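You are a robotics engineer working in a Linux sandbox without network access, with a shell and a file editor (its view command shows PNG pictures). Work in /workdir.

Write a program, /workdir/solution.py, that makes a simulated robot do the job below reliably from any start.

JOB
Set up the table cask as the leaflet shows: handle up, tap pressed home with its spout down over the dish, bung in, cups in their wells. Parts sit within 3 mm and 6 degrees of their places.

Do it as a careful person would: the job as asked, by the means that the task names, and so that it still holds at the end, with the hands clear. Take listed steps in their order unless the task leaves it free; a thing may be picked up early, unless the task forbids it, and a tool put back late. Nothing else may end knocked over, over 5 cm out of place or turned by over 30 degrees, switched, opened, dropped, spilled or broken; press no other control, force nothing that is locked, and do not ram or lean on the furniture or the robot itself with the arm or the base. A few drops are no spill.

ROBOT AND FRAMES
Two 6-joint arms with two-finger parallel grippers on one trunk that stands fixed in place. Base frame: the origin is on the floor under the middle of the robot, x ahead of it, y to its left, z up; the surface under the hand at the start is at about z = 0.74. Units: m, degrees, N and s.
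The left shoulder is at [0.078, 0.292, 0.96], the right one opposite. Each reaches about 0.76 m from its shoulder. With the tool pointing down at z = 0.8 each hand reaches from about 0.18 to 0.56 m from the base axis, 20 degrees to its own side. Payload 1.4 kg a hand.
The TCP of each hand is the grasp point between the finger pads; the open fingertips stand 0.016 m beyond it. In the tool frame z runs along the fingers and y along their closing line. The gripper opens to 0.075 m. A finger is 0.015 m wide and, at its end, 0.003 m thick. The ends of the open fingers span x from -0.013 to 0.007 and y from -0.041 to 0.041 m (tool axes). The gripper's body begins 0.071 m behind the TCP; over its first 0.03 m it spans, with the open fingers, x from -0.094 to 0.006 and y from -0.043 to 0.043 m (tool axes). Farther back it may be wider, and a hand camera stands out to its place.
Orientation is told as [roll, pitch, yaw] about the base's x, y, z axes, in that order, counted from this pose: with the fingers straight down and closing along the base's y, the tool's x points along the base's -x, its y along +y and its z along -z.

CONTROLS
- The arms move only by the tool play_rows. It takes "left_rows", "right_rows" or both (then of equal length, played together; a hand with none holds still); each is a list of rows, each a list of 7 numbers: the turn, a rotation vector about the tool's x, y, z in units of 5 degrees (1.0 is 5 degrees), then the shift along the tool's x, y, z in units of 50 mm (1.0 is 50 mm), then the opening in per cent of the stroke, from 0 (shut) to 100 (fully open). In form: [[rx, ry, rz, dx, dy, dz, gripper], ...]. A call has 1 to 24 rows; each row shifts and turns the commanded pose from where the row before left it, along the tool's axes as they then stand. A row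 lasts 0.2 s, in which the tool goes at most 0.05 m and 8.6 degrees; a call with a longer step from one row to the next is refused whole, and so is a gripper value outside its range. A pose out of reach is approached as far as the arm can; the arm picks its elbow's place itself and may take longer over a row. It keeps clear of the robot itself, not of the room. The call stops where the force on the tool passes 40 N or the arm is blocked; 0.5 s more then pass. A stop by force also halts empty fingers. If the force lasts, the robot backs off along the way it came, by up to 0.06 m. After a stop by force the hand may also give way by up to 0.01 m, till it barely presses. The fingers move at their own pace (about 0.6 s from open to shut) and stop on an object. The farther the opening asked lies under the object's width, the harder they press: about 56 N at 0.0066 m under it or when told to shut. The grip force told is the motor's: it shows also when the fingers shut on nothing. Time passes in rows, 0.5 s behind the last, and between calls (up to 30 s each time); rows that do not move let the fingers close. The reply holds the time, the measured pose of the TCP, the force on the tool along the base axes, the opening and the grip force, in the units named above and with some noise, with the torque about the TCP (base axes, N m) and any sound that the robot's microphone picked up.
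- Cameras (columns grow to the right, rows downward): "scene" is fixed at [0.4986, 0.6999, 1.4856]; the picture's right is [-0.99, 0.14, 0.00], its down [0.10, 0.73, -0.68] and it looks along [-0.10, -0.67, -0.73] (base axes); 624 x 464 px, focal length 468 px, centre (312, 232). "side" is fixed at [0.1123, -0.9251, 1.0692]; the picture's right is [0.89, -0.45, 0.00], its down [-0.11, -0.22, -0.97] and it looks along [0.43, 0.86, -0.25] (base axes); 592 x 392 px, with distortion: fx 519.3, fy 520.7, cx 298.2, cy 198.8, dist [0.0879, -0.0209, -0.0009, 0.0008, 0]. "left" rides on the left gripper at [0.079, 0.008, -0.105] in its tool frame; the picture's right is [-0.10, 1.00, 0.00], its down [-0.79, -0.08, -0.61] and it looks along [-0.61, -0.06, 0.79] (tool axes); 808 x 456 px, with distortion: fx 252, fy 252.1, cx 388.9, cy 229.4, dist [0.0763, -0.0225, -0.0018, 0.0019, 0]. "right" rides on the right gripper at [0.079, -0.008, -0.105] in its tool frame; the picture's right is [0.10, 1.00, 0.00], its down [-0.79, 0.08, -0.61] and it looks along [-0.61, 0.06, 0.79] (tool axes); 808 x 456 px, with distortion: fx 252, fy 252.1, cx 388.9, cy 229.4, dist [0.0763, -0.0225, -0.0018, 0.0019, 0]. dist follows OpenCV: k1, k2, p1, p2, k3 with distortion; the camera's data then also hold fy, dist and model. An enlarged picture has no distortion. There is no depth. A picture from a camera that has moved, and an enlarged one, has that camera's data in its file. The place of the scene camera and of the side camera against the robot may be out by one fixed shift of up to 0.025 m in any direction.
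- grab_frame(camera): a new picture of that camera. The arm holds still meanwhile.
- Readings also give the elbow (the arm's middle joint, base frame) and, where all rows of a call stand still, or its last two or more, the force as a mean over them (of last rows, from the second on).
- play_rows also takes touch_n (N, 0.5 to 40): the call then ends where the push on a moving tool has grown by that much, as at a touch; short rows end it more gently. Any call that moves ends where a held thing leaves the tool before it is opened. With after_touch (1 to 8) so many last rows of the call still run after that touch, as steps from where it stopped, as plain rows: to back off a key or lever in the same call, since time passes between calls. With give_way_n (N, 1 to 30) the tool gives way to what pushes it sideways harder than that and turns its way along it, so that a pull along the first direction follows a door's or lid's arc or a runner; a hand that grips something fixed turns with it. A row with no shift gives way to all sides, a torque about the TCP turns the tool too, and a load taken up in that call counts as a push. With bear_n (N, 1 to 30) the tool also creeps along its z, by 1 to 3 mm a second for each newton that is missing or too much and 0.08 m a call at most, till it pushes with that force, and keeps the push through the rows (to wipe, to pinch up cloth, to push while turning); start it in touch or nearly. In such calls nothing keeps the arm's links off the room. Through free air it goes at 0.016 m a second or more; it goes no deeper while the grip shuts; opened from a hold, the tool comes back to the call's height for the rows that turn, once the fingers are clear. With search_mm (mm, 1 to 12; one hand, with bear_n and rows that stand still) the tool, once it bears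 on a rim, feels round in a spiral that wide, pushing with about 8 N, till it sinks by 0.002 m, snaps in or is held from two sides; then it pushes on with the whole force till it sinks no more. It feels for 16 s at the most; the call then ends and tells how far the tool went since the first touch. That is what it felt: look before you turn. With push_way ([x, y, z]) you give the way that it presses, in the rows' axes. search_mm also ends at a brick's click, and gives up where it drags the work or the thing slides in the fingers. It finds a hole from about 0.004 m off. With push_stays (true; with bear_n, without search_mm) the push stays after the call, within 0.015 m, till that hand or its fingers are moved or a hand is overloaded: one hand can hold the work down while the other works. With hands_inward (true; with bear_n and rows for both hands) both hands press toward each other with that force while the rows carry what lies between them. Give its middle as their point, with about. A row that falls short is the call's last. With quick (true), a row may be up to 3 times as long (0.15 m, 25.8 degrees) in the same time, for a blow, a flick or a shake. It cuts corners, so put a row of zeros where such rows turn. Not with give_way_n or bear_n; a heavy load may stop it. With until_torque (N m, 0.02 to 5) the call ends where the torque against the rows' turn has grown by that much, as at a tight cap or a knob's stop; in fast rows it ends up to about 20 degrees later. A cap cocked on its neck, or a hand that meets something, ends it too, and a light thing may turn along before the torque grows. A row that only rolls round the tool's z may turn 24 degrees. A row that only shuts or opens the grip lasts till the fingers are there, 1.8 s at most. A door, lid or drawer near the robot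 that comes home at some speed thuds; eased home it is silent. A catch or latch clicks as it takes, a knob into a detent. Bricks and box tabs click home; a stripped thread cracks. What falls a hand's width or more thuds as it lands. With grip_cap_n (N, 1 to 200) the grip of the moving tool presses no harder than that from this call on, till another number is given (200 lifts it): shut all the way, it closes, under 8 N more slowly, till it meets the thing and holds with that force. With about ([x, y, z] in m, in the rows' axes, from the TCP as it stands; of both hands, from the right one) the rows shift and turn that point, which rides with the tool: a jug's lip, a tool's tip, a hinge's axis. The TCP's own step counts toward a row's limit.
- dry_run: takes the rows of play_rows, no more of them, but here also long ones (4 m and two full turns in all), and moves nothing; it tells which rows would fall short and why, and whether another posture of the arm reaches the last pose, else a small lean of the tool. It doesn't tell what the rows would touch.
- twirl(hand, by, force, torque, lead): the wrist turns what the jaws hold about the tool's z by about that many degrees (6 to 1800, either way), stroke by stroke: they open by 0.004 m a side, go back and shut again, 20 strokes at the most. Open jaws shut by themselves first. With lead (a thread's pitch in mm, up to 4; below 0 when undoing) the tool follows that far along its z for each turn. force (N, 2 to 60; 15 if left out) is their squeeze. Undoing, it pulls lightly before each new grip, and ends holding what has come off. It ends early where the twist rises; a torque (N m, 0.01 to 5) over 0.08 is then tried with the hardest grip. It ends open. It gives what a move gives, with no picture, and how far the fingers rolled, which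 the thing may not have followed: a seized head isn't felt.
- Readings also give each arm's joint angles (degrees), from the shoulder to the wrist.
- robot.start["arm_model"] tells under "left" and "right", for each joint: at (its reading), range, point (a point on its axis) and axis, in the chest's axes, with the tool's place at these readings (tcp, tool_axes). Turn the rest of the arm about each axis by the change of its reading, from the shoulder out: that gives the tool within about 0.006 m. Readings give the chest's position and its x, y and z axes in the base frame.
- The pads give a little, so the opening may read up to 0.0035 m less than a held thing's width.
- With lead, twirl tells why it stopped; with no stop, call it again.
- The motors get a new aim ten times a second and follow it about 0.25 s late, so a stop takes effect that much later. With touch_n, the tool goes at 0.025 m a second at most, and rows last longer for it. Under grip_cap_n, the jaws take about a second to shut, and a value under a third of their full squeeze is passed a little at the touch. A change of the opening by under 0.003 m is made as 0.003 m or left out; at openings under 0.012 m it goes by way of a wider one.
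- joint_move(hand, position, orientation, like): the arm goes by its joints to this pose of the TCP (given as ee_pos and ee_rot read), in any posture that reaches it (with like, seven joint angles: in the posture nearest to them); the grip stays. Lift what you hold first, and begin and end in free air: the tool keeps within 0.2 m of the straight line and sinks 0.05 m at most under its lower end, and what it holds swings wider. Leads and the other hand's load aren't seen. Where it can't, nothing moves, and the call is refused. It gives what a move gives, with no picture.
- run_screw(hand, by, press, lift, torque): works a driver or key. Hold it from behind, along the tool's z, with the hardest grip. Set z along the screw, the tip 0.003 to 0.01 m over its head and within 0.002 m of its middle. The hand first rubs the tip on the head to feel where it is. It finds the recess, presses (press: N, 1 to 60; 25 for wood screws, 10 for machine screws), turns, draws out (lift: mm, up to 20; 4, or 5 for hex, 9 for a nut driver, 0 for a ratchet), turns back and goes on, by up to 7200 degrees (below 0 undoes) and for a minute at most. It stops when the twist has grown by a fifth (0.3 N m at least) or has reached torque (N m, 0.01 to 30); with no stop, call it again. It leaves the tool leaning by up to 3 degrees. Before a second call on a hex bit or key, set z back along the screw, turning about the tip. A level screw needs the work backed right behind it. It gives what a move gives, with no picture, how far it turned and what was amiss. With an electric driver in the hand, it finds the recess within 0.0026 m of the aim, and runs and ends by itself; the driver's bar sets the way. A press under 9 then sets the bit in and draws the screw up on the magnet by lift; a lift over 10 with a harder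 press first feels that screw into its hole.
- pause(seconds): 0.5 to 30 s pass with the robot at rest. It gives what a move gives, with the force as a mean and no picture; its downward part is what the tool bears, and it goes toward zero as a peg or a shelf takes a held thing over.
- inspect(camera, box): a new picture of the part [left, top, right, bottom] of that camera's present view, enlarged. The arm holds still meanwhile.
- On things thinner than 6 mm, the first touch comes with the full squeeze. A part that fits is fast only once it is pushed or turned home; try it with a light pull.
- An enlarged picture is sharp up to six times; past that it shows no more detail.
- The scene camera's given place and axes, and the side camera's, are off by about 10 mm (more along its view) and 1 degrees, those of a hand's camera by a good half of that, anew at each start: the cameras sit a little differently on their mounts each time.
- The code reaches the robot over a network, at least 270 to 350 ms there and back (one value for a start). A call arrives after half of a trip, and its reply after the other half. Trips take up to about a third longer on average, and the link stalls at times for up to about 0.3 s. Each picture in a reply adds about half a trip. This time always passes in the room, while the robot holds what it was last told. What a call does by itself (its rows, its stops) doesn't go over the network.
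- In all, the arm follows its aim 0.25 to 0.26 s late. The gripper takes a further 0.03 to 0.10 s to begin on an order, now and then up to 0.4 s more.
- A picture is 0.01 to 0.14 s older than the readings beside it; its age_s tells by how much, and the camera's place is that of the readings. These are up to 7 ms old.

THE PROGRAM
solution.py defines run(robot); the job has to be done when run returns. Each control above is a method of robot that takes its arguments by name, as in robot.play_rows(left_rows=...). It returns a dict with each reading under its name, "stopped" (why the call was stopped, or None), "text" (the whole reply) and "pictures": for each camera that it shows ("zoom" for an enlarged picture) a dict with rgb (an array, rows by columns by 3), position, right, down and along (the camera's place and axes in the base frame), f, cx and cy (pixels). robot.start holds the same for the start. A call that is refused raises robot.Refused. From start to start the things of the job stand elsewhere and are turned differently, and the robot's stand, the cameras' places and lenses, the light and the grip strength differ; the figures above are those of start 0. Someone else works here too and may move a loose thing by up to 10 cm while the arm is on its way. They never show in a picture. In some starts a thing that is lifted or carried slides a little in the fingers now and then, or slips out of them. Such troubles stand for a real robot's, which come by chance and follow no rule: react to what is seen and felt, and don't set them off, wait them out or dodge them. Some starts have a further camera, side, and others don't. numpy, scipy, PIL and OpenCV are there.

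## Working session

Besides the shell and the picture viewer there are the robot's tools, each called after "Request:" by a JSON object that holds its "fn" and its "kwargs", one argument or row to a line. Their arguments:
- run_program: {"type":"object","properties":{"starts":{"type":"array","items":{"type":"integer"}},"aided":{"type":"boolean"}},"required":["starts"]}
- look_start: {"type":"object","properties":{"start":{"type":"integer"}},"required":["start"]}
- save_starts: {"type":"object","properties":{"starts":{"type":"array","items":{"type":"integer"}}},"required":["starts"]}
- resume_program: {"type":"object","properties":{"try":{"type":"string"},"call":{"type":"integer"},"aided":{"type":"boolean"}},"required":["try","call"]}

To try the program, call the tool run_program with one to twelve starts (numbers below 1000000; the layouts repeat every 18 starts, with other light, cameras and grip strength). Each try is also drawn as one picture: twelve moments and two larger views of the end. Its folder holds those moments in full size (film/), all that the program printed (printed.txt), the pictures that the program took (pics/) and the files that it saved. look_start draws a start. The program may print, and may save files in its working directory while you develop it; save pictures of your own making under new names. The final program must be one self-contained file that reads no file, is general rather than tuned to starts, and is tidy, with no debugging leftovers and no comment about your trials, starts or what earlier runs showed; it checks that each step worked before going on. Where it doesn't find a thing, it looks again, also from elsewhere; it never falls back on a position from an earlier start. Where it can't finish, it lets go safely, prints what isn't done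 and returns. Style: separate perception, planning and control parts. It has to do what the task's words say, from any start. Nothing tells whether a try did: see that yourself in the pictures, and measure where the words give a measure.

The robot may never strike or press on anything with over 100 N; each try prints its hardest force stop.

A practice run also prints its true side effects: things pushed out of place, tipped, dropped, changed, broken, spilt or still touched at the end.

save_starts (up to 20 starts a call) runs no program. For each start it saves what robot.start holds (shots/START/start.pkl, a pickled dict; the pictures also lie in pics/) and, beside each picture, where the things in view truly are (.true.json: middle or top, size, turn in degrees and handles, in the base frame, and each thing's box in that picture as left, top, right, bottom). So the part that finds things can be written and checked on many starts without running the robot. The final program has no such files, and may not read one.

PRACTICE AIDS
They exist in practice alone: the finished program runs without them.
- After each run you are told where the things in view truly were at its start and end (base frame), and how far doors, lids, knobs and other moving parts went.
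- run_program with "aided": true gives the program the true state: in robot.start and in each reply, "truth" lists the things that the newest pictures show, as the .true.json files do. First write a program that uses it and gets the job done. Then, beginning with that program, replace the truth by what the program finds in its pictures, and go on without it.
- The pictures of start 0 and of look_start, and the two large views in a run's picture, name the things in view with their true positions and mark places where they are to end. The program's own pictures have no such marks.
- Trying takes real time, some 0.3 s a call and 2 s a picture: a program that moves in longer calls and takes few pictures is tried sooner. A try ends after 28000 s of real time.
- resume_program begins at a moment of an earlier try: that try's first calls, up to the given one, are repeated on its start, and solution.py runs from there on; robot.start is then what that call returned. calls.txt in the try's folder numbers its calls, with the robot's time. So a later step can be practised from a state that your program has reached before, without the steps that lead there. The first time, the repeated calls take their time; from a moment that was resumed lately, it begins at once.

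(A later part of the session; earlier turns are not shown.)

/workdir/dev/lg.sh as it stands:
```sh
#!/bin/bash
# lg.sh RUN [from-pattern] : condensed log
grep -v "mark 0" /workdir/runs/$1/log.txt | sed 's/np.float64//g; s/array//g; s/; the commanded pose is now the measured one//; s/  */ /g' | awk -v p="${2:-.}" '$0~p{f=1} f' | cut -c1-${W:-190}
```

Request:
{"fn": "run_program", "kwargs": {
  "starts": [30,31,40,42,43,44,45,48,49,52,56,57],
  "aided": true
}}

```text
start 30: the program ran to its end; ended at 1602 s after 725 calls; force stops 0; side effects: none; picture: runs/033_start30/film.png
truly, at the start (base frame, m): cask plinth middle [0.517, 0.091, 0.752], turned -97.0 degrees; cask saddle middle [0.551, 0.355, 0.789], turned -112.0 degrees; cask saddle middle [0.607, 0.333, 0.789], turned -112.0 degrees; table cask middle [0.459, -0.173, 0.816], turned 6.0 degrees; wooden bung middle [0.284, 0.245, 0.754], turned 22.0 degrees; drip dish middle [0.615, 0.504, 0.751], turned -64.0 degrees; tasting cup middle [0.345, -0.115, 0.763], turned -47.0 degrees; tasting cup middle [0.357, -0.241, 0.763], turned -95.0 degrees; tasting cup middle [0.628, -0.283, 0.763], turned 40.0 degrees; tasting cup middle [0.508, -0.32, 0.763], turned -77.0 degrees; brass tap middle [0.452, 0.467, 0.749], turned -112.0 degrees; tap block middle [0.45, 0.33, 0.75], turned -90.0 degrees; saddle rack middle [0.579, 0.344, 0.748], turned -112.0 degrees
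truly, at the end (base frame, m): cask plinth middle [0.517, 0.091, 0.752], turned -97.0 degrees; cask saddle middle [0.594, 0.082, 0.796], turned 83.0 degrees; cask saddle middle [0.51, 0.092, 0.796], turned 83.0 degrees; table cask middle [0.546, 0.088, 0.883], turned -97.0 degrees; wooden bung middle [0.589, 0.082, 0.93], turned 77.0 degrees; drip dish middle [0.446, 0.1, 0.764], turned -103.0 degrees; tasting cup middle [0.578, 0.183, 0.776], turned -43.0 degrees; tasting cup middle [0.49, 0.193, 0.776], turned -49.0 degrees; tasting cup middle [0.554, -0.012, 0.776], turned 87.0 degrees; tasting cup middle [0.465, -0.002, 0.776], turned -27.0 degrees; brass tap middle [0.455, 0.099, 0.843], turned -97.0 degrees
truly, parts that move: sixth cream game bead slides from 0 (shut) to 228 (open) mm: 0 at the start, 0 to 0 on the way, 0 at the end; sixth red game bead slides from 0 (shut) to 228 (open) mm: 0 at the start, 0 to 0 on the way, 0 at the end; fifth red game bead slides from 0 (shut) to 228 (open) mm: 0 at the start, 0 to 0 on the way, 0 at the end; fifth cream game bead slides from 0 (shut) to 228 (open) mm: 0 at the start, 0 to 0 on the way, 0 at the end; fourth red game bead slides from 0 (shut) to 228 (open) mm: 0 at the start, 0 to 0 on the way, 0 at the end
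60 survey missing [] off: 
424 tap True at 28 N drift 14
The cask is set up.
725 errors sad 0.9/0.1 sad 0.3/0.2 dis 0.5/0.3 cas 0.8/0.2 tap 0.2/1.5 bun 0.1/0.3 cup 0.4/0.8 cup 0.3/0.2 cup 0.5/0.2 cup 0.2/0.3 troubles 3 t 1602 real 2296

start 31: the program ran to its end; ended at 1667 s after 772 calls; force stops 0; side effects: none; picture: runs/033_start31/film.png
truly, at the start (base frame, m): cask plinth middle [0.503, 0.014, 0.752], turned -94.0 degrees; cask saddle middle [0.545, 0.23, 0.789], turned -90.0 degrees; cask saddle middle [0.605, 0.23, 0.789], turned -90.0 degrees; table cask middle [0.486, -0.217, 0.816], turned 95.0 degrees; wooden bung middle [0.301, 0.183, 0.754], turned -6.0 degrees; drip dish middle [0.532, 0.389, 0.751], turned -158.0 degrees; tasting cup middle [0.358, -0.349, 0.763], turned -92.0 degrees; tasting cup middle [0.452, -0.359, 0.763], turned 91.0 degrees; tasting cup middle [0.517, -0.383, 0.763], turned 2.0 degrees; tasting cup middle [0.312, -0.133, 0.763], turned -166.0 degrees; brass tap middle [0.302, -0.005, 0.749], turned -85.0 degrees; tap block middle [0.45, 0.23, 0.75], turned -90.0 degrees; saddle rack middle [0.575, 0.23, 0.748], turned -90.0 degrees
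truly, at the end (base frame, m): cask plinth middle [0.461, -0.006, 0.752], turned -94.0 degrees; cask saddle middle [0.538, -0.011, 0.796], turned -93.0 degrees; cask saddle middle [0.453, -0.005, 0.796], turned -94.0 degrees; table cask middle [0.489, -0.007, 0.883], turned -94.0 degrees; wooden bung middle [0.533, -0.011, 0.93], turned -68.0 degrees; drip dish middle [0.388, 0.0, 0.764], turned 152.0 degrees; tasting cup middle [0.426, 0.095, 0.776], turned -31.0 degrees; tasting cup middle [0.504, -0.106, 0.776], turned 140.0 degrees; tasting cup middle [0.414, -0.101, 0.776], turned 58.0 degrees; tasting cup middle [0.516, 0.089, 0.776], turned -149.0 degrees; brass tap middle [0.399, -0.001, 0.843], turned -94.0 degrees
53 survey missing [] off: 
85 towed saddle rack [ 0.2  0.1 18. ] got [ 0.5  1.7 17.7]
427 tap True at 31 N drift 9
The cask is set up.
772 errors sad 0.7/0.0 sad 0.6/0.2 dis 0.4/0.2 cas 0.2/0.5 tap 0.3/1.0 bun 0.2/0.2 cup 0.2/0.1 cup 0.6/0.2 cup 0.2/0.4 cup 0.6/0.1 troubles 0 t 1667 real 2585

start 40: the program ran to its end; ended at 1854 s after 797 calls; force stops 0; side effects: none; picture: runs/033_start40/film.png
truly, at the start (base frame, m): cask plinth middle [0.475, 0.111, 0.752], turned -88.0 degrees; cask saddle middle [0.546, 0.322, 0.789], turned -88.0 degrees; cask saddle middle [0.606, 0.324, 0.789], turned -88.0 degrees; table cask middle [0.487, -0.355, 0.816], turned -170.0 degrees; wooden bung middle [0.662, 0.451, 0.754], turned 48.0 degrees; drip dish middle [0.371, 0.382, 0.751], turned -53.0 degrees; tasting cup middle [0.53, -0.2, 0.763], turned -94.0 degrees; tasting cup middle [0.276, -0.125, 0.763], turned -11.0 degrees; tasting cup middle [0.438, -0.175, 0.763], turned 110.0 degrees; tasting cup middle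 [0.623, -0.1, 0.763], turned 138.0 degrees; brass tap middle [0.653, 0.116, 0.749], turned -8.0 degrees; tap block middle [0.45, 0.33, 0.75], turned -90.0 degrees; saddle rack middle [0.576, 0.323, 0.748], turned -88.0 degrees
truly, at the end (base frame, m): cask plinth middle [0.475, 0.111, 0.752], turned -88.0 degrees; cask saddle middle [0.552, 0.113, 0.796], turned 92.0 degrees; cask saddle middle [0.467, 0.11, 0.796], turned 91.0 degrees; table cask middle [0.505, 0.112, 0.883], turned -88.0 degrees; wooden bung middle [0.743, 0.519, 0.751], turned -1.0 degrees; drip dish middle [0.401, 0.108, 0.764], turned -172.0 degrees; tasting cup middle [0.432, 0.208, 0.776], turned -103.0 degrees; tasting cup middle [0.436, 0.011, 0.776], turned 59.0 degrees; tasting cup middle [0.522, 0.21, 0.776], turned 118.0 degrees; tasting cup middle [0.527, 0.014, 0.776], turned 172.0 degrees; brass tap middle [0.415, 0.108, 0.842], turned -88.0 degrees
42 survey missing [] off: 
74 towed saddle rack [ -0.6 -18.5 -18. ] got [ -0.1 -14.9 -18.8]
434 tap True at 25 N drift 2
Not in place: bung
797 errors sad 0.6/0.2 sad 0.4/0.3 dis 0.2/0.1 cas 1.9/0.8 tap 0.4/0.7 bun 193.6/90.3 cup 0.2/0.2 cup 0.2/0.2 cup 0.4/0.5 cup 0.8/1.7 troubles 5 t 1854 real 2838

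start 42: the program ran to its end; ended at 1692 s after 784 calls; force stops 0; side effects: none; picture: runs/033_start42/film.png
truly, at the start (base frame, m): cask plinth middle [0.57, 0.164, 0.752], turned -93.0 degrees; cask saddle middle [0.595, 0.38, 0.789], turned -90.0 degrees; cask saddle middle [0.655, 0.38, 0.789], turned -90.0 degrees; table cask middle [0.635, -0.127, 0.816], turned 85.0 degrees; wooden bung middle [0.39, 0.339, 0.754], turned -132.0 degrees; drip dish middle [0.478, 0.545, 0.751], turned -121.0 degrees; tasting cup middle [0.355, 0.169, 0.763], turned -112.0 degrees; tasting cup middle [0.558, -0.278, 0.763], turned -3.0 degrees; tasting cup middle [0.477, -0.135, 0.763], turned -16.0 degrees; tasting cup middle [0.298, -0.14, 0.763], turned -113.0 degrees; brass tap middle [0.417, 0.438, 0.749], turned 170.0 degrees; tap block middle [0.5, 0.38, 0.75], turned -90.0 degrees; saddle rack middle [0.625, 0.38, 0.748], turned -90.0 degrees
truly, at the end (base frame, m): cask plinth middle [0.543, 0.134, 0.752], turned -74.0 degrees; cask saddle middle [0.618, 0.155, 0.796], turned 106.0 degrees; cask saddle middle [0.536, 0.131, 0.796], turned 106.0 degrees; table cask middle [0.57, 0.141, 0.883], turned -74.0 degrees; wooden bung middle [0.612, 0.153, 0.93], turned 173.0 degrees; drip dish middle [0.473, 0.113, 0.764], turned -171.0 degrees; tasting cup middle [0.563, 0.241, 0.776], turned -66.0 degrees; tasting cup middle [0.531, 0.028, 0.776], turned 17.0 degrees; tasting cup middle [0.618, 0.053, 0.776], turned 9.0 degrees; tasting cup middle [0.477, 0.217, 0.776], turned -64.0 degrees; brass tap middle [0.482, 0.116, 0.844], turned -74.0 degrees
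61 survey missing [] off: 
98 towed plinth [ 29.5 -26.9  17.8] got [ 31.8 -26.5  19.4]
125 towed saddle rack [ -1.3  -0.2 -23.3] got [ -2.6  -4.  -23.3]
503 tap True at 28 N drift 1
The cask is set up.
784 errors sad 1.0/0.6 sad 0.6/0.3 dis 0.3/0.1 cas 1.1/0.4 tap 0.2/0.8 bun 0.1/0.3 cup 0.3/0.1 cup 0.4/0.3 cup 0.4/0.1 cup 0.6/1.4 troubles 1 t 1692 real 2820

start 43: the program ran to its end; ended at 1533 s after 682 calls; force stops 0; side effects: none; picture: runs/033_start43/film.png
truly, at the start (base frame, m): cask plinth middle [0.477, 0.088, 0.752], turned -177.0 degrees; cask saddle middle [0.578, 0.303, 0.789], turned -92.0 degrees; cask saddle middle [0.638, 0.301, 0.789], turned -92.0 degrees; table cask middle [0.624, -0.105, 0.816], turned -90.0 degrees; wooden bung middle [0.488, 0.452, 0.754], turned 164.0 degrees; drip dish middle [0.384, 0.403, 0.751], turned -9.0 degrees; tasting cup middle [0.507, -0.195, 0.763], turned -7.0 degrees; tasting cup middle [0.419, -0.106, 0.763], turned 161.0 degrees; tasting cup middle [0.658, -0.218, 0.763], turned -63.0 degrees; tasting cup middle [0.688, 0.006, 0.763], turned 33.0 degrees; brass tap middle [0.329, 0.277, 0.749], turned 167.0 degrees; tap block middle [0.5, 0.33, 0.75], turned -90.0 degrees; saddle rack middle [0.608, 0.302, 0.748], turned -92.0 degrees
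truly, at the end (base frame, m): cask plinth middle [0.463, 0.094, 0.752], turned 165.0 degrees; cask saddle middle [0.442, 0.019, 0.796], turned 165.0 degrees; cask saddle middle [0.465, 0.101, 0.796], turned 165.0 degrees; table cask middle [0.455, 0.066, 0.883], turned 164.0 degrees; wooden bung middle [0.442, 0.024, 0.93], turned 76.0 degrees; drip dish middle [0.481, 0.165, 0.764], turned 78.0 degrees; tasting cup middle [0.355, 0.071, 0.776], turned -12.0 degrees; tasting cup middle [0.568, 0.108, 0.776], turned 59.0 degrees; tasting cup middle [0.378, 0.159, 0.776], turned -33.0 degrees; tasting cup middle [0.544, 0.02, 0.776], turned 81.0 degrees; brass tap middle [0.48, 0.153, 0.843], turned 164.0 degrees
truly, parts that move: sixth red game bead slides from 0 (shut) to 228 (open) mm: 0 at the start, 0 to 0 on the way, 0 at the end; fifth red game bead slides from 0 (shut) to 228 (open) mm: 0 at the start, 0 to 0 on the way, 0 at the end; fourth red game bead slides from 0 (shut) to 228 (open) mm: 0 at the start, 0 to 0 on the way, 0 at the end
83 survey missing [] off: 
119 towed plinth [ 19.5  -0.7 -18. ] got [ 14.3  -4.7 -17.8]
145 towed saddle rack [-16.9   0.7 -23. ] got [-14.6  -3.6 -22.5]
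434 tap True at 28 N drift 1
The cask is set up.
682 errors sad 0.9/0.2 sad 1.0/0.4 dis 0.6/0.1 cas 0.3/0.8 tap 0.1/2.7 bun 0.4/0.2 cup 0.1/0.2 cup 0.4/0.3 cup 0.4/0.1 cup 0.4/0.1 troubles 0 t 1533 real 2685

start 44: the program ran to its end; ended at 1686 s after 753 calls; force stops 0; side effects: none; picture: runs/033_start44/film.png
truly, at the start (base frame, m): cask plinth middle [0.479, -0.049, 0.752], turned -88.0 degrees; cask saddle middle [0.532, 0.185, 0.789], turned -89.0 degrees; cask saddle middle [0.592, 0.186, 0.789], turned -89.0 degrees; table cask middle [0.596, -0.266, 0.816], turned -100.0 degrees; wooden bung middle [0.385, 0.118, 0.754], turned -160.0 degrees; drip dish middle [0.376, 0.321, 0.751], turned -23.0 degrees; tasting cup middle [0.398, -0.375, 0.763], turned 139.0 degrees; tasting cup middle [0.658, -0.394, 0.763], turned 53.0 degrees; tasting cup middle [0.483, -0.379, 0.763], turned -13.0 degrees; tasting cup middle [0.478, -0.229, 0.763], turned 176.0 degrees; brass tap middle [0.662, 0.023, 0.749], turned -90.0 degrees; tap block middle [0.45, 0.18, 0.75], turned -90.0 degrees; saddle rack middle [0.562, 0.186, 0.748], turned -89.0 degrees
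truly, at the end (base frame, m): cask plinth middle [0.479, -0.049, 0.752], turned -88.0 degrees; cask saddle middle [0.556, -0.046, 0.796], turned -89.0 degrees; cask saddle middle [0.472, -0.049, 0.796], turned -88.0 degrees; table cask middle [0.508, -0.048, 0.883], turned -88.0 degrees; wooden bung middle [0.552, -0.047, 0.93], turned 160.0 degrees; drip dish middle [0.406, -0.05, 0.764], turned -64.0 degrees; tasting cup middle [0.441, -0.148, 0.776], turned -156.0 degrees; tasting cup middle [0.436, 0.047, 0.776], turned 68.0 degrees; tasting cup middle [0.526, 0.051, 0.776], turned -24.0 degrees; tasting cup middle [0.532, -0.146, 0.776], turned -144.0 degrees; brass tap middle [0.417, -0.05, 0.843], turned -88.0 degrees
truly, parts that move: sixth red game bead slides from 0 (shut) to 228 (open) mm: 0 at the start, 0 to 0 on the way, 0 at the end; fifth red game bead slides from 0 (shut) to 228 (open) mm: 0 at the start, 0 to 0 on the way, 0 at the end; fifth cream game bead slides from 0 (shut) to 228 (open) mm: 0 at the start, 0 to 0 on the way, 0 at the end; fourth red game bead slides from 0 (shut) to 228 (open) mm: 0 at the start, 0 to 0 on the way, 0 at the end
73 survey missing [] off: 
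107 towed saddle rack [ 0.1 -0.7 18. ] got [ 1.1  2.4 18.1]
483 tap True at 31 N drift 11
The cask is set up.
753 errors sad 0.3/0.3 sad 0.4/0.3 dis 0.6/0.1 cas 0.6/0.2 tap 0.2/0.5 bun 0.1/0.3 cup 0.4/0.4 cup 0.1/0.9 cup 0.6/0.1 cup 0.3/0.2 troubles 1 t 1685 real 2581

start 45: the program ran to its end; ended at 1591 s after 732 calls; force stops 0; side effects: none; picture: runs/033_start45/film.png
truly, at the start (base frame, m): cask plinth middle [0.5, 0.06, 0.752], turned -90.0 degrees; cask saddle middle [0.547, 0.296, 0.789], turned -91.0 degrees; cask saddle middle [0.607, 0.296, 0.789], turned -91.0 degrees; table cask middle [0.599, -0.197, 0.816], turned -107.0 degrees; wooden bung middle [0.307, 0.221, 0.754], turned -87.0 degrees; drip dish middle [0.517, 0.45, 0.751], turned 42.0 degrees; tasting cup middle [0.576, -0.32, 0.763], turned -95.0 degrees; tasting cup middle [0.363, -0.176, 0.763], turned 69.0 degrees; tasting cup middle [0.47, -0.232, 0.763], turned -17.0 degrees; tasting cup middle [0.652, -0.046, 0.763], turned 74.0 degrees; brass tap middle [0.315, 0.094, 0.749], turned -45.0 degrees; tap block middle [0.45, 0.28, 0.75], turned -90.0 degrees; saddle rack middle [0.577, 0.296, 0.748], turned -91.0 degrees
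truly, at the end (base frame, m): cask plinth middle [0.5, 0.06, 0.752], turned -90.0 degrees; cask saddle middle [0.578, 0.06, 0.796], turned 90.0 degrees; cask saddle middle [0.492, 0.06, 0.796], turned 90.0 degrees; table cask middle [0.528, 0.06, 0.883], turned -90.0 degrees; wooden bung middle [0.573, 0.059, 0.93], turned -22.0 degrees; drip dish middle [0.426, 0.06, 0.764], turned -4.0 degrees; tasting cup middle [0.459, -0.038, 0.776], turned -59.0 degrees; tasting cup middle [0.461, 0.158, 0.776], turned 80.0 degrees; tasting cup middle [0.55, -0.039, 0.776], turned 31.0 degrees; tasting cup middle [0.549, 0.158, 0.776], turned 53.0 degrees; brass tap middle [0.437, 0.06, 0.843], turned -90.0 degrees
truly, parts that move: sixth red game bead slides from 0 (shut) to 228 (open) mm: 0 at the start, 0 to 0 on the way, 0 at the end; sixth cream game bead slides from 0 (shut) to 228 (open) mm: 0 at the start, 0 to 0 on the way, 0 at the end; fifth red game bead slides from 0 (shut) to 228 (open) mm: 0 at the start, 0 to 0 on the way, 0 at the end; fifth cream game bead slides from 0 (shut) to 228 (open) mm: 0 at the start, 0 to 0 on the way, 0 at the end
51 survey missing [] off: 
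89 towed saddle rack [ -0.3 -17.5 -18.1] got [ -0.5 -21.9 -20. ]
448 tap True at 28 N drift 1
The cask is set up.
732 errors sad 0.8/0.2 sad 0.5/0.2 dis 0.5/0.0 cas 0.9/0.3 tap 0.2/0.1 bun 0.1/0.2 cup 0.4/0.3 cup 0.3/0.2 cup 0.4/0.2 cup 0.5/0.2 troubles 1 t 1591 real 2475

start 48: the program ran to its end; ended at 1728 s after 766 calls; force stops 0; side effects: none; picture: runs/033_start48/film.png
truly, at the start (base frame, m): cask plinth middle [0.517, 0.091, 0.752], turned -97.0 degrees; cask saddle middle [0.551, 0.355, 0.789], turned -112.0 degrees; cask saddle middle [0.607, 0.333, 0.789], turned -112.0 degrees; table cask middle [0.459, -0.173, 0.816], turned 6.0 degrees; wooden bung middle [0.284, 0.245, 0.754], turned 22.0 degrees; drip dish middle [0.615, 0.504, 0.751], turned -64.0 degrees; tasting cup middle [0.345, -0.115, 0.763], turned -47.0 degrees; tasting cup middle [0.357, -0.241, 0.763], turned -95.0 degrees; tasting cup middle [0.628, -0.283, 0.763], turned 40.0 degrees; tasting cup middle [0.508, -0.32, 0.763], turned -77.0 degrees; brass tap middle [0.452, 0.467, 0.749], turned -112.0 degrees; tap block middle [0.45, 0.33, 0.75], turned -90.0 degrees
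truly, at the end (base frame, m): cask plinth middle [0.517, 0.091, 0.752], turned -97.0 degrees; cask saddle middle [0.594, 0.082, 0.796], turned 83.0 degrees; cask saddle middle [0.51, 0.092, 0.796], turned 83.0 degrees; table cask middle [0.546, 0.088, 0.883], turned -97.0 degrees; wooden bung middle [0.59, 0.082, 0.93], turned 83.0 degrees; drip dish middle [0.445, 0.1, 0.764], turned -99.0 degrees; tasting cup middle [0.578, 0.183, 0.776], turned -48.0 degrees; tasting cup middle [0.49, 0.193, 0.776], turned -49.0 degrees; tasting cup middle [0.556, -0.012, 0.776], turned 91.0 degrees; brass tap middle [0.456, 0.099, 0.843], turned -97.0 degrees
truly, parts that move: sixth cream game bead slides from 0 (shut) to 228 (open) mm: 0 at the start, 0 to 0 on the way, 0 at the end; sixth red game bead slides from 0 (shut) to 228 (open) mm: 0 at the start, 0 to 0 on the way, 0 at the end; fifth red game bead slides from 0 (shut) to 228 (open) mm: 0 at the start, 0 to 0 on the way, 0 at the end; fifth cream game bead slides from 0 (shut) to 228 (open) mm: 0 at the start, 0 to 0 on the way, 0 at the end; fourth red game bead slides from 0 (shut) to 228 (open) mm: 0 at the start, 0 to 0 on the way, 0 at the end
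48 survey missing [] off: 
464 tap True at 19 N drift 6
The cask is set up.
766 errors sad 0.6/0.1 sad 0.3/0.2 dis 0.2/0.2 cas 0.3/0.0 tap 0.2/0.3 bun 0.1/0.3 cup 0.3/0.1 cup 0.4/0.4 cup 0.3/0.1 cup 0.3/0.1 troubles 2 t 1728 real 2408

start 49: the program ran to its end; ended at 1797 s after 795 calls; force stops 0; side effects: none; picture: runs/033_start49/film.png
truly, at the start (base frame, m): cask plinth middle [0.503, 0.014, 0.752], turned -94.0 degrees; cask saddle middle [0.545, 0.23, 0.789], turned -90.0 degrees; cask saddle middle [0.605, 0.23, 0.789], turned -90.0 degrees; table cask middle [0.486, -0.217, 0.816], turned 95.0 degrees; wooden bung middle [0.301, 0.183, 0.754], turned -6.0 degrees; drip dish middle [0.532, 0.389, 0.751], turned -158.0 degrees; tasting cup middle [0.358, -0.349, 0.763], turned -92.0 degrees; tasting cup middle [0.452, -0.359, 0.763], turned 91.0 degrees; tasting cup middle [0.517, -0.383, 0.763], turned 2.0 degrees; tasting cup middle [0.312, -0.133, 0.763], turned -166.0 degrees; brass tap middle [0.302, -0.005, 0.749], turned -85.0 degrees; tap block middle [0.45, 0.23, 0.75], turned -90.0 degrees; saddle rack middle [0.575, 0.23, 0.748], turned -90.0 degrees
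truly, at the end (base frame, m): cask plinth middle [0.503, 0.014, 0.752], turned -94.0 degrees; cask saddle middle [0.58, 0.009, 0.796], turned -94.0 degrees; cask saddle middle [0.496, 0.015, 0.796], turned -94.0 degrees; table cask middle [0.533, 0.012, 0.883], turned -94.0 degrees; wooden bung middle [0.576, 0.01, 0.93], turned -68.0 degrees; drip dish middle [0.429, 0.019, 0.764], turned 160.0 degrees; tasting cup middle [0.469, 0.114, 0.776], turned -32.0 degrees; tasting cup middle [0.547, -0.087, 0.776], turned 153.0 degrees; tasting cup middle [0.456, -0.081, 0.776], turned 51.0 degrees; tasting cup middle [0.559, 0.109, 0.776], turned -164.0 degrees; brass tap middle [0.442, 0.018, 0.843], turned -94.0 degrees
54 survey missing [] off: 
93 towed saddle rack [  0. -19.  12.] got [ -0.5 -22.3  13.6]
412 tap True at 28 N drift 6
The cask is set up.
795 errors sad 0.5/0.6 sad 0.6/0.2 dis 0.6/0.1 cas 0.7/0.3 tap 0.4/0.8 bun 0.1/0.1 cup 0.5/0.2 cup 0.3/0.2 cup 0.4/0.4 cup 0.4/0.1 troubles 1 t 1796 real 2967

start 52: the program ran to its end; ended at 1787 s after 780 calls; force stops 0; side effects: none; picture: runs/033_start52/film.png
truly, at the start (base frame, m): cask plinth middle [0.451, 0.114, 0.752], turned -94.0 degrees; cask saddle middle [0.58, 0.358, 0.789], turned -97.0 degrees; cask saddle middle [0.64, 0.35, 0.789], turned -97.0 degrees; table cask middle [0.614, -0.116, 0.816], turned -106.0 degrees; wooden bung middle [0.399, 0.423, 0.754], turned 104.0 degrees; drip dish middle [0.577, 0.495, 0.751], turned -78.0 degrees; tasting cup middle [0.567, -0.302, 0.763], turned -164.0 degrees; tasting cup middle [0.316, -0.094, 0.763], turned 142.0 degrees; tasting cup middle [0.415, -0.077, 0.763], turned -15.0 degrees; tasting cup middle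 [0.441, -0.254, 0.763], turned -29.0 degrees; brass tap middle [0.443, 0.535, 0.749], turned 98.0 degrees; tap block middle [0.45, 0.33, 0.75], turned -90.0 degrees; saddle rack middle [0.61, 0.354, 0.748], turned -97.0 degrees
truly, at the end (base frame, m): cask plinth middle [0.451, 0.114, 0.752], turned -94.0 degrees; cask saddle middle [0.529, 0.109, 0.796], turned 86.0 degrees; cask saddle middle [0.444, 0.115, 0.796], turned 86.0 degrees; table cask middle [0.482, 0.112, 0.883], turned -94.0 degrees; wooden bung middle [0.526, 0.109, 0.93], turned 69.0 degrees; drip dish middle [0.378, 0.12, 0.764], turned -131.0 degrees; tasting cup middle [0.404, 0.019, 0.776], turned -115.0 degrees; tasting cup middle [0.494, 0.012, 0.776], turned 109.0 degrees; tasting cup middle [0.508, 0.209, 0.776], turned -34.0 degrees; tasting cup middle [0.419, 0.216, 0.776], turned -28.0 degrees; brass tap middle [0.392, 0.118, 0.842], turned -94.0 degrees
truly, parts that move: sixth cream game bead slides from 0 (shut) to 228 (open) mm: 0 at the start, 0 to 0 on the way, 0 at the end; sixth red game bead slides from 0 (shut) to 228 (open) mm: 0 at the start, 0 to 0 on the way, 0 at the end
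60 survey missing [] off: 
93 towed saddle rack [  0.   -0.7 -18. ] got [ -1.7   1.9 -17.6]
522 tap True at 31 N drift 3
The cask is set up.
780 errors sad 0.8/0.3 sad 0.5/0.1 dis 0.4/0.1 cas 2.1/0.7 tap 0.2/0.3 bun 0.2/0.4 cup 0.5/0.1 cup 0.5/0.2 cup 0.5/0.1 cup 0.3/0.0 troubles 2 t 1787 real 2902

start 56: the program ran to its end; ended at 1809 s after 816 calls; force stops 0; side effects: none; picture: runs/033_start56/film.png
truly, at the start (base frame, m): cask plinth middle [0.475, -0.004, 0.752], turned -89.0 degrees; cask saddle middle [0.613, 0.218, 0.789], turned -91.0 degrees; cask saddle middle [0.672, 0.216, 0.789], turned -91.0 degrees; table cask middle [0.576, -0.275, 0.816], turned 95.0 degrees; wooden bung middle [0.53, 0.199, 0.754], turned -88.0 degrees; drip dish middle [0.591, 0.381, 0.751], turned -110.0 degrees; tasting cup middle [0.31, -0.344, 0.763], turned 157.0 degrees; tasting cup middle [0.569, -0.394, 0.763], turned -133.0 degrees; tasting cup middle [0.396, -0.329, 0.763], turned -109.0 degrees; tasting cup middle [0.414, -0.24, 0.763], turned -106.0 degrees; brass tap middle [0.483, 0.415, 0.749], turned 22.0 degrees; tap block middle [0.45, 0.23, 0.75], turned -90.0 degrees; saddle rack middle [0.643, 0.217, 0.748], turned -91.0 degrees
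truly, at the end (base frame, m): cask plinth middle [0.476, -0.003, 0.752], turned -90.0 degrees; cask saddle middle [0.554, -0.002, 0.796], turned -90.0 degrees; cask saddle middle [0.468, -0.004, 0.796], turned -90.0 degrees; table cask middle [0.506, -0.003, 0.883], turned -89.0 degrees; wooden bung middle [0.549, -0.002, 0.93], turned -92.0 degrees; drip dish middle [0.402, -0.004, 0.764], turned -151.0 degrees; tasting cup middle [0.436, -0.102, 0.776], turned 172.0 degrees; tasting cup middle [0.435, 0.094, 0.776], turned -108.0 degrees; tasting cup middle [0.526, 0.095, 0.776], turned -101.0 degrees; tasting cup middle [0.526, -0.101, 0.776], turned -22.0 degrees; brass tap middle [0.415, -0.005, 0.843], turned -89.0 degrees
truly, parts that move: sixth red game bead slides from 0 (shut) to 228 (open) mm: 0 at the start, 0 to 0 on the way, 0 at the end; sixth cream game bead slides from 0 (shut) to 228 (open) mm: 0 at the start, 0 to 0 on the way, 0 at the end; fifth red game bead slides from 0 (shut) to 228 (open) mm: 0 at the start, 0 to 0 on the way, 0 at the end; fifth cream game bead slides from 0 (shut) to 228 (open) mm: 0 at the start, 0 to 0 on the way, 0 at the end
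58 survey missing [] off: 
93 towed saddle rack [-0.3 37.3 22.9] got [ 0.2 32.5 23.6]
488 tap True at 25 N drift 3
The cask is set up.
816 errors sad 1.5/1.5 sad 0.5/0.3 dis 0.5/0.2 cas 0.8/1.0 tap 0.4/0.8 bun 0.2/0.3 cup 0.4/0.2 cup 1.7/0.1 cup 0.4/0.3 cup 0.2/0.1 troubles 3 t 1809 real 2790

start 57: the program ran to its end; ended at 2261 s after 904 calls; force stops 0; side effects: none; picture: runs/033_start57/film.png
truly, at the start (base frame, m): cask plinth middle [0.556, -0.056, 0.752], turned -87.0 degrees; cask saddle middle [0.528, 0.23, 0.789], turned -83.0 degrees; cask saddle middle [0.588, 0.238, 0.789], turned -83.0 degrees; table cask middle [0.513, -0.279, 0.816], turned -89.0 degrees; wooden bung middle [0.403, 0.31, 0.754], turned -130.0 degrees; drip dish middle [0.308, 0.125, 0.751], turned -149.0 degrees; tasting cup middle [0.306, -0.052, 0.763], turned -44.0 degrees; tasting cup middle [0.391, -0.094, 0.763], turned 152.0 degrees; tasting cup middle [0.619, -0.455, 0.763], turned -151.0 degrees; tasting cup middle [0.342, -0.36, 0.763], turned -163.0 degrees; brass tap middle [0.464, 0.417, 0.749], turned 33.0 degrees; tap block middle [0.45, 0.18, 0.75], turned -90.0 degrees; saddle rack middle [0.558, 0.234, 0.748], turned -83.0 degrees
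truly, at the end (base frame, m): cask plinth middle [0.547, -0.054, 0.752], turned -71.0 degrees; cask saddle middle [0.622, -0.029, 0.796], turned -71.0 degrees; cask saddle middle [0.54, -0.057, 0.796], turned -71.0 degrees; table cask middle [0.575, -0.045, 0.883], turned -71.0 degrees; wooden bung middle [0.617, -0.031, 0.93], turned -170.0 degrees; drip dish middle [0.479, -0.079, 0.764], turned -179.0 degrees; tasting cup middle [0.563, 0.055, 0.776], turned -25.0 degrees; tasting cup middle [0.625, -0.131, 0.776], turned -144.0 degrees; tasting cup middle [0.477, 0.025, 0.776], turned -113.0 degrees; tasting cup middle [0.54, -0.16, 0.776], turned -178.0 degrees; brass tap middle [0.49, -0.074, 0.843], turned -71.0 degrees
truly, parts that move: sixth cream game bead slides from 0 (shut) to 228 (open) mm: 0 at the start, 0 to 0 on the way, 0 at the end; sixth red game bead slides from 0 (shut) to 228 (open) mm: 0 at the start, 0 to 0 on the way, 0 at the end; fifth red game bead slides from 0 (shut) to 228 (open) mm: 0 at the start, 0 to 0 on the way, 0 at the end; fifth cream game bead slides from 0 (shut) to 228 (open) mm: 0 at the start, 0 to 0 on the way, 0 at the end
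51 survey missing [] off: 
88 towed plinth [-14.7 -11.5  17.8] got [-3.  -9.5 15.9]
506 tap True at 31 N drift 9
The cask is set up.
904 errors sad 1.8/1.9 sad 0.4/0.6 dis 0.6/0.2 cas 0.8/0.4 tap 0.2/0.5 bun 0.1/0.4 cup 0.8/1.4 cup 0.5/0.2 cup 0.4/0.3 cup 0.4/0.3 troubles 0 t 2261 real 3357
```

```bash
cd /workdir; grep -n -i "trouble\|TRUTH" runs/033_start40/log.txt | cut -c1-220 | head -40; echo; W=200 dev/lg.sh 033_start40 "tap True" | head -90
```

```text
93: 460   1017       TRUTH wooden bung [0.647 0.511 0.757] off [-13.  57.   3.]
97: 463   1017 TROUBLE the bung is not where it was @ ['pick', 'grasp', 'see']
98: 471   1017       TRUTH wooden bung [0.647 0.511 0.757] off [0. 0. 0.]
105: 483   1067 TROUBLE the bung is not where it was @ ['bring', 'pick', 'grasp']
168: 609   1385 TROUBLE no way to bring the bung @ ['attempt', 'fill', 'bring']
171: 609   1385 TROUBLE no way to bring the bung @ ['attempt', 'fill', 'bring']
174: 609   1385 TROUBLE no way to bring the bung @ ['attempt', 'fill', 'bring']
206: 797   1854 errors sad 0.6/0.2 sad 0.4/0.3 dis 0.2/0.1 cas 1.9/0.8 tap 0.4/0.7 bun 193.6/90.3 cup 0.2/0.2 cup 0.2/0.2 cup 0.4/0.5 cup 0.8/1.7 troubles 5 t 1854 real 2838

 434 968 tap True at 25 N drift 2
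 453 983 => 0.6 mm 0.9 deg [-0.2 -0.7 0.5 -0.4 0.5 -0.6]
 453 983 FILL bung [0.548 0.115 0.916]
 453 983 plan ('left', '', (4.0), 22, ([-4., -7., 28.]), ([ 0.4, 0.7, -0.6])) 1s
 460 1017 TRUTH wooden bung [0.647 0.511 0.757] off [-13. 57. 3.]
 461 1017 track bung main 0 ['scene', 'left'] [-0. 0. 0. 0. 0. 0.]
 463 1017 track bung main 0 ['scene', 'left'] [-0. 0. 0. 0. 0. 0.]
 463 1017 missed? opening 38.5 [ 5. 1.6 -49.7 0. 1. 0. ]
 463 1017 TROUBLE the bung is not where it was @ ['pick', 'grasp', 'see']
 471 1017 TRUTH wooden bung [0.647 0.511 0.757] off [0. 0. 0.]
 471 1017 identify scene bung [0.643 0.527] -> ('bung', ([0.646, 0.513, 0.757]), 14, ([ 0.1, 0.8, -0.7]))
 471 1017 FILL bung [0.548 0.115 0.916]
 471 1017 plan ('left', 'A', (21.8), 12, ([-4., 8., -2.]), ([ 0.3, -0.7, 0.6])) 23s
 483 1067 missed? opening 0.0 [ 3.7 7.8 -1.2 -1.9 0.7 -0.1]
 483 1067 TROUBLE the bung is not where it was @ ['bring', 'pick', 'grasp']
 491 1073 identify scene bung [0.538 0.006] -> None
 492 1073 identify scene bung [0.448 0.007] -> None
 493 1073 identify side bung [0.515 0.01 ] -> None
 494 1073 identify side bung [0.228 0.573] -> None
 495 1073 identify side bung [0.222 0.556] -> None
 496 1073 identify side bung [ 0.417 -0.004] -> None
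 498 1073 identify left bung [0.742 0.52 ] -> None
 499 1073 identify left bung [0.684 0.092] -> None
 500 1073 identify left bung [0.505 0.279] -> None
 501 1073 identify left bung [0.586 0.182] -> None
 502 1073 identify right bung [ 0.415 -0.56 ] -> None
 503 1073 identify right bung [ 0.417 -0.527] -> None
 504 1073 identify right bung [ 0.303 -0.531] -> None
 505 1073 identify right bung [ 0.603 -0.533] -> None
 512 1121 identify left bung [0.732 0.517] -> None
 519 1143 identify left bung [0.435 0.026] -> None
 520 1143 identify left bung [0.575 0.246] -> None
 521 1143 identify left bung [0.496 0.292] -> None
 524 1143 identify left bung [0.734 0.513] -> None
 527 1143 identify left bung [0.706 0.503] -> None
 532 1169 identify scene bung [0.539 0.01 ] -> None
 533 1169 identify scene bung [0.448 0.007] -> None
 534 1169 identify scene bung [0.526 0.21 ] -> None
 535 1169 identify side bung [0.514 0.011] -> None
 536 1169 identify side bung [0.221 0.559] -> None
 537 1169 identify side bung [ 0.488 -0.016] -> None
 542 1195 identify right bung [0.517 0.004] -> None
 543 1195 identify right bung [0.433 0. ] -> None
 544 1195 identify right bung [0.375 0.24 ] -> None
 553 1222 identify left bung [0.733 0.515] -> None
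 560 1243 identify right bung [ 0.598 -0.526] -> None
 561 1243 identify right bung [ 0.597 -0.56 ] -> None
 562 1243 identify right bung [ 0.467 -0.527] -> None
 563 1243 identify right bung [ 0.624 -0.559] -> None
 570 1271 identify left bung [0.506 0.215] -> None
 571 1271 identify left bung [0.498 0.293] -> None
 572 1271 identify left bung [0.427 0.025] -> None
 573 1271 identify left bung [0.563 0.247] -> None
 574 1271 identify left bung [0.373 0.007] -> None
 581 1302 identify right bung [0.52 0.018] -> None
 582 1302 identify right bung [0.515 0.347] -> None
 583 1302 identify right bung [ 0.492 -0.017] -> None
 584 1302 identify right bung [ 0.411 -0.017] -> None
 585 1302 identify right bung [0.509 0.328] -> None
 592 1334 identify left bung [ 0.703 -0.559] -> None
 593 1334 identify left bung [ 0.602 -0.613] -> None
 596 1334 identify left bung [0.748 0.522] -> None
 597 1334 identify left bung [ 0.543 -0.56 ] -> None
 598 1334 identify left bung [0.519 0.008] -> None
 607 1370 identify right bung [0.732 0.506] -> ('bung', ([0.742, 0.522, 0.752]), 180, ([ 0.9, -0.5, -0. ]))
 609 1385 FILL bung [0.548 0.115 0.916]
 609 1385 plan None 5s
 609 1385 TROUBLE no way to bring the bung @ ['attempt', 'fill', 'bring']
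 609 1385 FILL bung [0.548 0.115 0.916]
 609 1385 plan None 2s
 609 1385 TROUBLE no way to bring the bung @ ['attempt', 'fill', 'bring']
 609 1385 FILL bung [0.548 0.115 0.916]
 609 1385 plan None 4s
 609 1385 TROUBLE no way to bring the bung @ ['attempt', 'fill', 'bring']
 609 1385 FILL cup [0.527 0.016 0.753]
 609 1385 plan ('right', '', (4.1), 43, ([-0., -5., 39.]), ([ 0.1, 0.8, -0.6])) 2s
 627 1452 picked 42.0 [ 1.2 -0.1 -0.5 0.4 0.5 0.4]
 627 1452 plan ('right', '', (1.7), 44, ([-1., -6., 38.]), ([ 0.1, 0.8, -0.6])) 1s
 637 1474 line_up J2 2 rocks 0.62 seen 1.77
 641 1481 line_up J2 1 rocks 0.07 seen 0.63
 647 1492 pushed [ 0.2 -0.4 0.9 -1.5 -0.1 -0.1] 
 652 1500 => 0.2 mm 0.2 deg [ 0.3 -0.4 -0. 0.1 -0.2 41.9]
 652 1500 FILL cup [0.522 0.212 0.753]
 652 1500 plan ('left', '', (4.0), 43, ([-2., 4., 39.]), ([ 0.4, -0.7, -0.6])) 4s
 671 1546 picked 42.3 [ 0.6 0. 1.8 -0.2 -0. 0.4]
 671 1546 plan ('left', '', (1.7), 44, ([-2., 3., 37.]), ([ 0.4, -0.7, -0.6])) 4s
 681 1583 line_up J2 3 rocks 0.71 seen 1.37
 688 1610 line_up J2 5 rocks 0.35 seen 0.22
 693 1620 pushed [ 0.4 0.3 0.2 -0.2 -0.3 -0.2] 
 697 1628 => 0.3 mm 0.2 deg [ -0.5 0.2 0.2 -0.1 -0.2 107.8]
```

```bash
cd /workdir; cat dev/dbg.py
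```

```text
import time, traceback
from PIL import Image
np.set_printoptions(precision=3,suppress=True,linewidth=170)
NAMES={'cask plinth':PLINTH,'cask saddle':SADDLE,'table cask':CASK,'wooden bung':BUNG,'drip dish':DISH,'tasting cup':CUP,'brass tap':TAP,'tap block':BLOCK,'saddle rack':RACK}
class D: job=None; n=0; t=0; calls=0; log=None; reply=None; t0=time.time(); rocks=0
def log(*a):
    if D.log is None: D.log=open('log.txt','w')
    print(f'{D.calls:4d} {D.t:6.0f}',*a,file=D.log,flush=True)
def say(*a): log(*a); print(D.calls,*a)
def tw(A,B): return (pose_twist(inverse(A)@B)/np.repeat([MM,DEG],3)).round(1)
def wrap(cls,name):
    old=getattr(cls,name)
    def deco(f): setattr(cls,name,lambda s,*a,**k:f(lambda:old(s,*a,**k),s,*a,**k))
    return deco
def save(camera,picture,tag=''):
    w=D.job.world; im=np.ascontiguousarray(picture.rgb.copy()); scr=w.screens(camera); C=inverse(camera.T)
    for th in w.known():
        o=Outline(th.kind.mesh,C@th.T,picture,scr(th),300)
        if len(o)==0: continue
        off,st=edge_peaks(picture,o,3); good=(st*np.exp(-0.5*off**2)).max(1)>0.15
        for u,g in zip(o.pixels,good): cv2.circle(im,tuple(np.round(u*16).astype(int)),12,(0,255,0) if g else (255,0,255),-1,cv2.LINE_AA,4)
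    Image.fromarray(im).save(f'v{D.calls:04d}{tag}_{camera.name}.jpg',quality=85)
def dump(tag=''):
    import pickle
    w=D.job.world; ix=lambda b:None if b is None else ('L',w.limbs.index(b)) if isinstance(b,Limb) else ('T',w.things.index(b))
    pickle.dump(dict(f=w.filter.save(),things=[(ix(t.base),t.known) for t in w.things],limbs=[(l.aim,l.reading,l.torques,l.opening) for l in w.limbs],homes={w.things.index(k):v for k,v in D.job.homes.items()},
        start=D.start,sockets=[(t.socket,t.tumbled) for t in w.things],arms=[(a.droop,a.friction,a.grip,a.gripped,a.exit) for a in D.job.hands.arms.values()],calls=D.calls),open(f'w{D.calls:04d}{tag}.pkl','wb'))
LAST={}
def check_truth(truth):
    for t in truth:
        if t['name'] in NAMES and 'centre' in t:
            c=np.array(t['centre']); best=None
            for x in D.job.world.all(NAMES[t['name']]):
                p=apply(x.T,x.kind.points)
                for m in (x.middle,(p.min(0)+p.max(0))/2):
                    if best is None or norm(c-m)<norm(best[1]): best=x,c-m
            x,d=best
            if x.known and norm(d-LAST.get(x,np.zeros(3)))>12*MM: LAST[x]=d; log('      TRUTH',t['name'],c,'off',(d/MM).round())
class Proxy:
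    def __init__(s,r): s.r=r; s.start=r.start; s.Refused=r.Refused
    def __getattr__(s,k):
        def f(**kw):
            r=getattr(s.r,k)(**kw); D.calls+=1; D.t=r.get('t',D.t)
            if k!='inspect': D.reply=r
            elif r.get('truth') and D.job.seats:
                try: check_truth(r['truth'])
                except Exception as e: log('truth?',e)
            if r.get('stopped'): log('STOPPED',k,r['stopped'].replace('stopped in row','row').split(';')[0][:90])
            for l in r['text'].split('\n'):
                if 'sound' in l.lower() or 'heard' in l.lower(): log('SOUND',l[:100])
            return r
        return f
@wrap(Eyes,'track')
def _(old,s,thing,shots,upsets):
    T=thing.T; m=old(); main=len(upsets)>2
    if main and (m is None or m<0.8 or far_apart(T,thing.T,4*MM,6*DEG)) or m==0: log('    track',thing.kind.name,'main' if main else 'mark',m and round(m,2),[c.name for c,_ in shots],tw(T,thing.T))
    if main and m is not None and m<0.7:
        for c,p in shots: save(c,p)
    return m
@wrap(Finder,'identify')
def _(old,s,things,camera,middle):
    th=old(); log('  identify',camera.name,things[-1].kind.name,middle[:2],'->',th and (th.kind.name,th.middle,round(yaw_of(th.T)/DEG),th.T[2,:3].round(1))); return th
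@wrap(Job,'survey')
def _(old,s):
    old(); out=''
    for t in s.robot.start.get('truth',[]):
        if t['name'] in NAMES:
            d=[norm((x.middle-t['centre'])[:2]) for x in s.world.all(NAMES[t['name']]) if x.known]
            if not d or min(d)>0.008: out+=f" {t['name']} {d and round(min(d)*1e3)}"
    say('survey missing',[t.kind.name for t in s.missing()],'off:',out)
    for c in s.world.cameras: save(c,s.eyes.zoom(c),'s')
    dump('s')
@wrap(Job,'fetch')
def _(old,s,thing): log('FETCH',thing.kind.name,thing.middle); old(); log('  fetched',thing.middle)
@wrap(Hands,'put_down')
def _(old,s,thing,move,by_sight=True): old(); log('  put down',thing.kind.name,'air' if move.in_air else 'table',tw(move.goal,thing.T))
@wrap(Arm,'follow')
def _(old,s,path,*a,**k):
    q0=s.limb.q; old(); d=(s.limb.q-path[-1])/DEG
    if abs(d).max()>3: log('    lag',s.limb.name,d.round(1),'path',(np.r_[[q0],path[-3:]]/DEG).round().astype(int).tolist(),D.reply['text'].split('\n')[0][:150])
@wrap(Hands,'grasp')
def _(old,s,thing,move,*a):
    try: old()
    except Strayed: log('    missed? opening',round(move.limb.opening/MM,1),tw(thing.T@move.grasp,move.limb.T)); raise
@wrap(Eyes,'find_handle')
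def _(old,s,cask): T=cask.T; old(); log('  find_handle',tw(T,cask.T))
@wrap(Eyes,'find_in_hand')
def _(old,s,th): T=th.T; r=old(); log('  find_in_hand',r,tw(T,th.T)); return r
@wrap(Tapping,'push_home')
def _(old,s):
    l=s.helper.limb; log('    helper',l.name,'most',round(most_force(l,l.q,counter_force(s.cask.T,l.T))),l.T[:3,2].round(1),'pusher',round(most_force(s.limb,s.limb.q,-s.seat.up))); dump('p'); n=D.pushes=0; r=old()
    say('tap',r,'at',s.seat.forces[D.pushes-1],'N drift',round(s.cradle.errors(s.cask)[0]/MM)); return r
@wrap(Job,'recover')
def _(old,s,trouble): dump('t'); D.troubles=getattr(D,'troubles',0)+1; log('TROUBLE',trouble,'@',[f.name for f in traceback.extract_tb(trouble.__traceback__) if f.name not in('_','<lambda>')][-3:]); return old()
@wrap(Job,'fill')
def _(old,s,seat):
    log('FILL',seat.kind.name,seat.T[:3,3]); dump(); old()
    th=min(s.world.all(seat.kind),key=lambda t:seat.errors(t)[0]); e=seat.errors(th); log('  =>',f'{e[0]/MM:.1f} mm {e[1]/DEG:.1f} deg',tw(seat.T,th.T))
    if not seat.holds(th): log('off',seat.kind.name,tw(seat.T,th.T))
@wrap(Planner,'next_move')
def _(old,s,thing,seat,before=None):
    t=time.time(); m=old()
    log('  plan',m and (m.limb.name,''.join('A' if x.giver else 'T' for x in m.via),round(m.cost,1),round(m.width/MM),(m.grasp[:3,3]/MM).round(),m.grasp[:3,2].round(1)),f'{time.time()-t:.0f}s'); return m
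@wrap(Hands,'pick')
def _(old,s,thing,move): old(); log('  picked',round(move.limb.opening/MM,1),tw(move.grasp,inverse(thing.place.value)))
@wrap(Hands,'tow')
def _(old,s,base,handle,move):
    T=base.T; g=move.goal@inverse(handle.T)@T; log('TOW',base.kind.name,tw(T,g),move.limb.name,move.width); old(); say('towed',base.kind.name,tw(T,g)[[0,1,5]],'got',tw(T,base.T)[[0,1,5]])
@wrap(Arm,'rock')
def _(old,s,*a): D.rocks+=1; return old()
@wrap(Arm,'line_up')
def _(old,s,tool,point,way,gap,tol,tries=10):
    n=D.rocks; m=old()
    if tries: D.last=f'    line_up J{s.lead_joint(point,way)+1} {D.rocks-n} rocks {m/MM:.2f}'
    else: log(D.last,f'seen {m/MM:.2f}')
    return m
@wrap(Seating,'look_after_push')
def _(old,s):
    old(); w=s.hands.world; pl=w.one(PLINTH); x=''; D.pushes=getattr(D,'pushes',0)+1
    if s.seat.kind is TAP: x=f" cask {tw(pl.T@CASK_SEAT,s.seat.base.T)} sad {[round(float(np.arcsin((inverse(pl.T)@t.T)[1,2])/DEG),1) for t in w.all(SADDLE)]}"
    log('    pushed',tw(s.seat.base.T@s.place,s.thing.T),x)
def slim(st):
    st={k:v for k,v in st.items() if k!='text'}; st['pictures']={k:{**p,'rgb':p['rgb'].shape} for k,p in st['pictures'].items()}; return st
def fat(st):
    st=dict(st); st['pictures']={k:{**p,'rgb':np.zeros(p['rgb'],np.uint8)} for k,p in st['pictures'].items()}; return st
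def restore(j,d):
    w=j.world; w.filter.restore(d['f'])
    for t,(b,k) in zip(w.things,d['things']):
        t.known=k; t.base=None if b is None else (w.limbs if b[0]=='L' else w.things)[b[1]]
        if t.limb: t.limb.held=t
    for t,v in zip(w.things,d.get('sockets',[(None,False)]*14)): t.socket,t.tumbled=v
    for l,v in zip(w.limbs,d['limbs']): l.aim,l.reading,l.torques,l.opening=v
    for a in j.hands.arms.values(): a.grip=0 if a.limb.held else 100*a.limb.opening/STROKE; a.gripped=a.limb.opening
    for a,v in zip(j.hands.arms.values(),d.get('arms',[])): a.droop,a.friction,a.grip,a.gripped,a.exit=v
    j.homes={w.things[k]:v for k,v in d['homes'].items()}; j.seats=leaflet_steps(w); D.calls=d['calls']
STATE=None
def experiment(j): j.finish()
def run(robot):
    p=Proxy(robot)
    if STATE:
        import pickle,base64,zlib
        d=pickle.loads(zlib.decompress(base64.b64decode(STATE))); D.start=d['start']; p.start=fat(D.start); D.job=j=Job(p); restore(j,d)
    else: D.start=slim(robot.start); D.job=j=Job(p)
    try: experiment(j) if STATE else j.run()
    finally:
        say('errors',' '.join(f"{s.kind.name[:3]} {min(s.errors(t) for t in j.world.all(s.kind))[0]/MM:.1f}/{min(s.errors(t) for t in j.world.all(s.kind))[1]/DEG:.1f}" for s in j.seats),f'troubles {getattr(D,"troubles",0)} t {D.t:.0f} real {time.time()-D.t0:.0f}')
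```

```bash
cd /workdir; ls runs/033_start40/pics | awk '$0>"455" && $0<"492"' | grep png | tr '\n' ' '; sed -n '455,490p' runs/033_start40/calls.txt | cut -c1-200; ls runs/033_start40 | tr '\n' ' '
```

```text
457_zoom.png 458_zoom.png 459_zoom.png 460_zoom.png 462_zoom.png 463_zoom.png 464_zoom.png 465_zoom.png 467_zoom.png 468_zoom.png 469_zoom.png 470_zoom.png 472_zoom.png 473_zoom.png 474_zoom.png 475_zoom.png 477_zoom.png 478_zoom.png 479_zoom.png 480_zoom.png 487_zoom.png 488_zoom.png 489_zoom.png 490_zoom.png 491_zoom.png 455 1003.2 s play_rows
456 1007.0 s play_rows
457 1008.4 s play_rows
458 1014.2 s play_rows
459 1016.9 s play_rows
460 1017.1 s inspect
461 1017.6 s inspect
462 1019.4 s inspect
463 1019.9 s inspect
464 1021.6 s inspect
465 1022.1 s inspect
466 1023.0 s inspect
467 1023.4 s inspect
468 1023.9 s inspect
469 1024.3 s inspect
470 1025.5 s inspect
471 1027.7 s inspect
472 1049.5 s play_rows
473 1049.8 s inspect
474 1050.3 s inspect
475 1055.5 s play_rows
476 1057.3 s play_rows
477 1057.6 s inspect
478 1058.1 s inspect
479 1061.2 s play_rows
480 1061.6 s inspect
481 1064.3 s play_rows
482 1066.0 s play_rows
483 1067.4 s pause
484 1068.6 s play_rows
485 1070.2 s play_rows
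486 1073.4 s play_rows
487 1073.7 s inspect
488 1074.2 s inspect
489 1074.6 s inspect
490 1075.1 s inspect
calls.txt film film.png log.txt pics printed.txt solution.py v0043s_scene.jpg v0044s_side.jpg v0045s_left.jpg v0046s_right.jpg v0434_left.jpg v0434_right.jpg v0434_scene.jpg v0434_side.jpg v0461_left.jpg v0461_scene.jpg v0463_left.jpg v0463_scene.jpg w0046s.pkl w0099.pkl w0156.pkl w0195.pkl w0229.pkl w0290.pkl w0399p.pkl w0453.pkl w0463t.pkl w0471.pkl w0483t.pkl w0609.pkl w0609t.pkl w0652.pkl w0697.pkl w0736.pkl 
```

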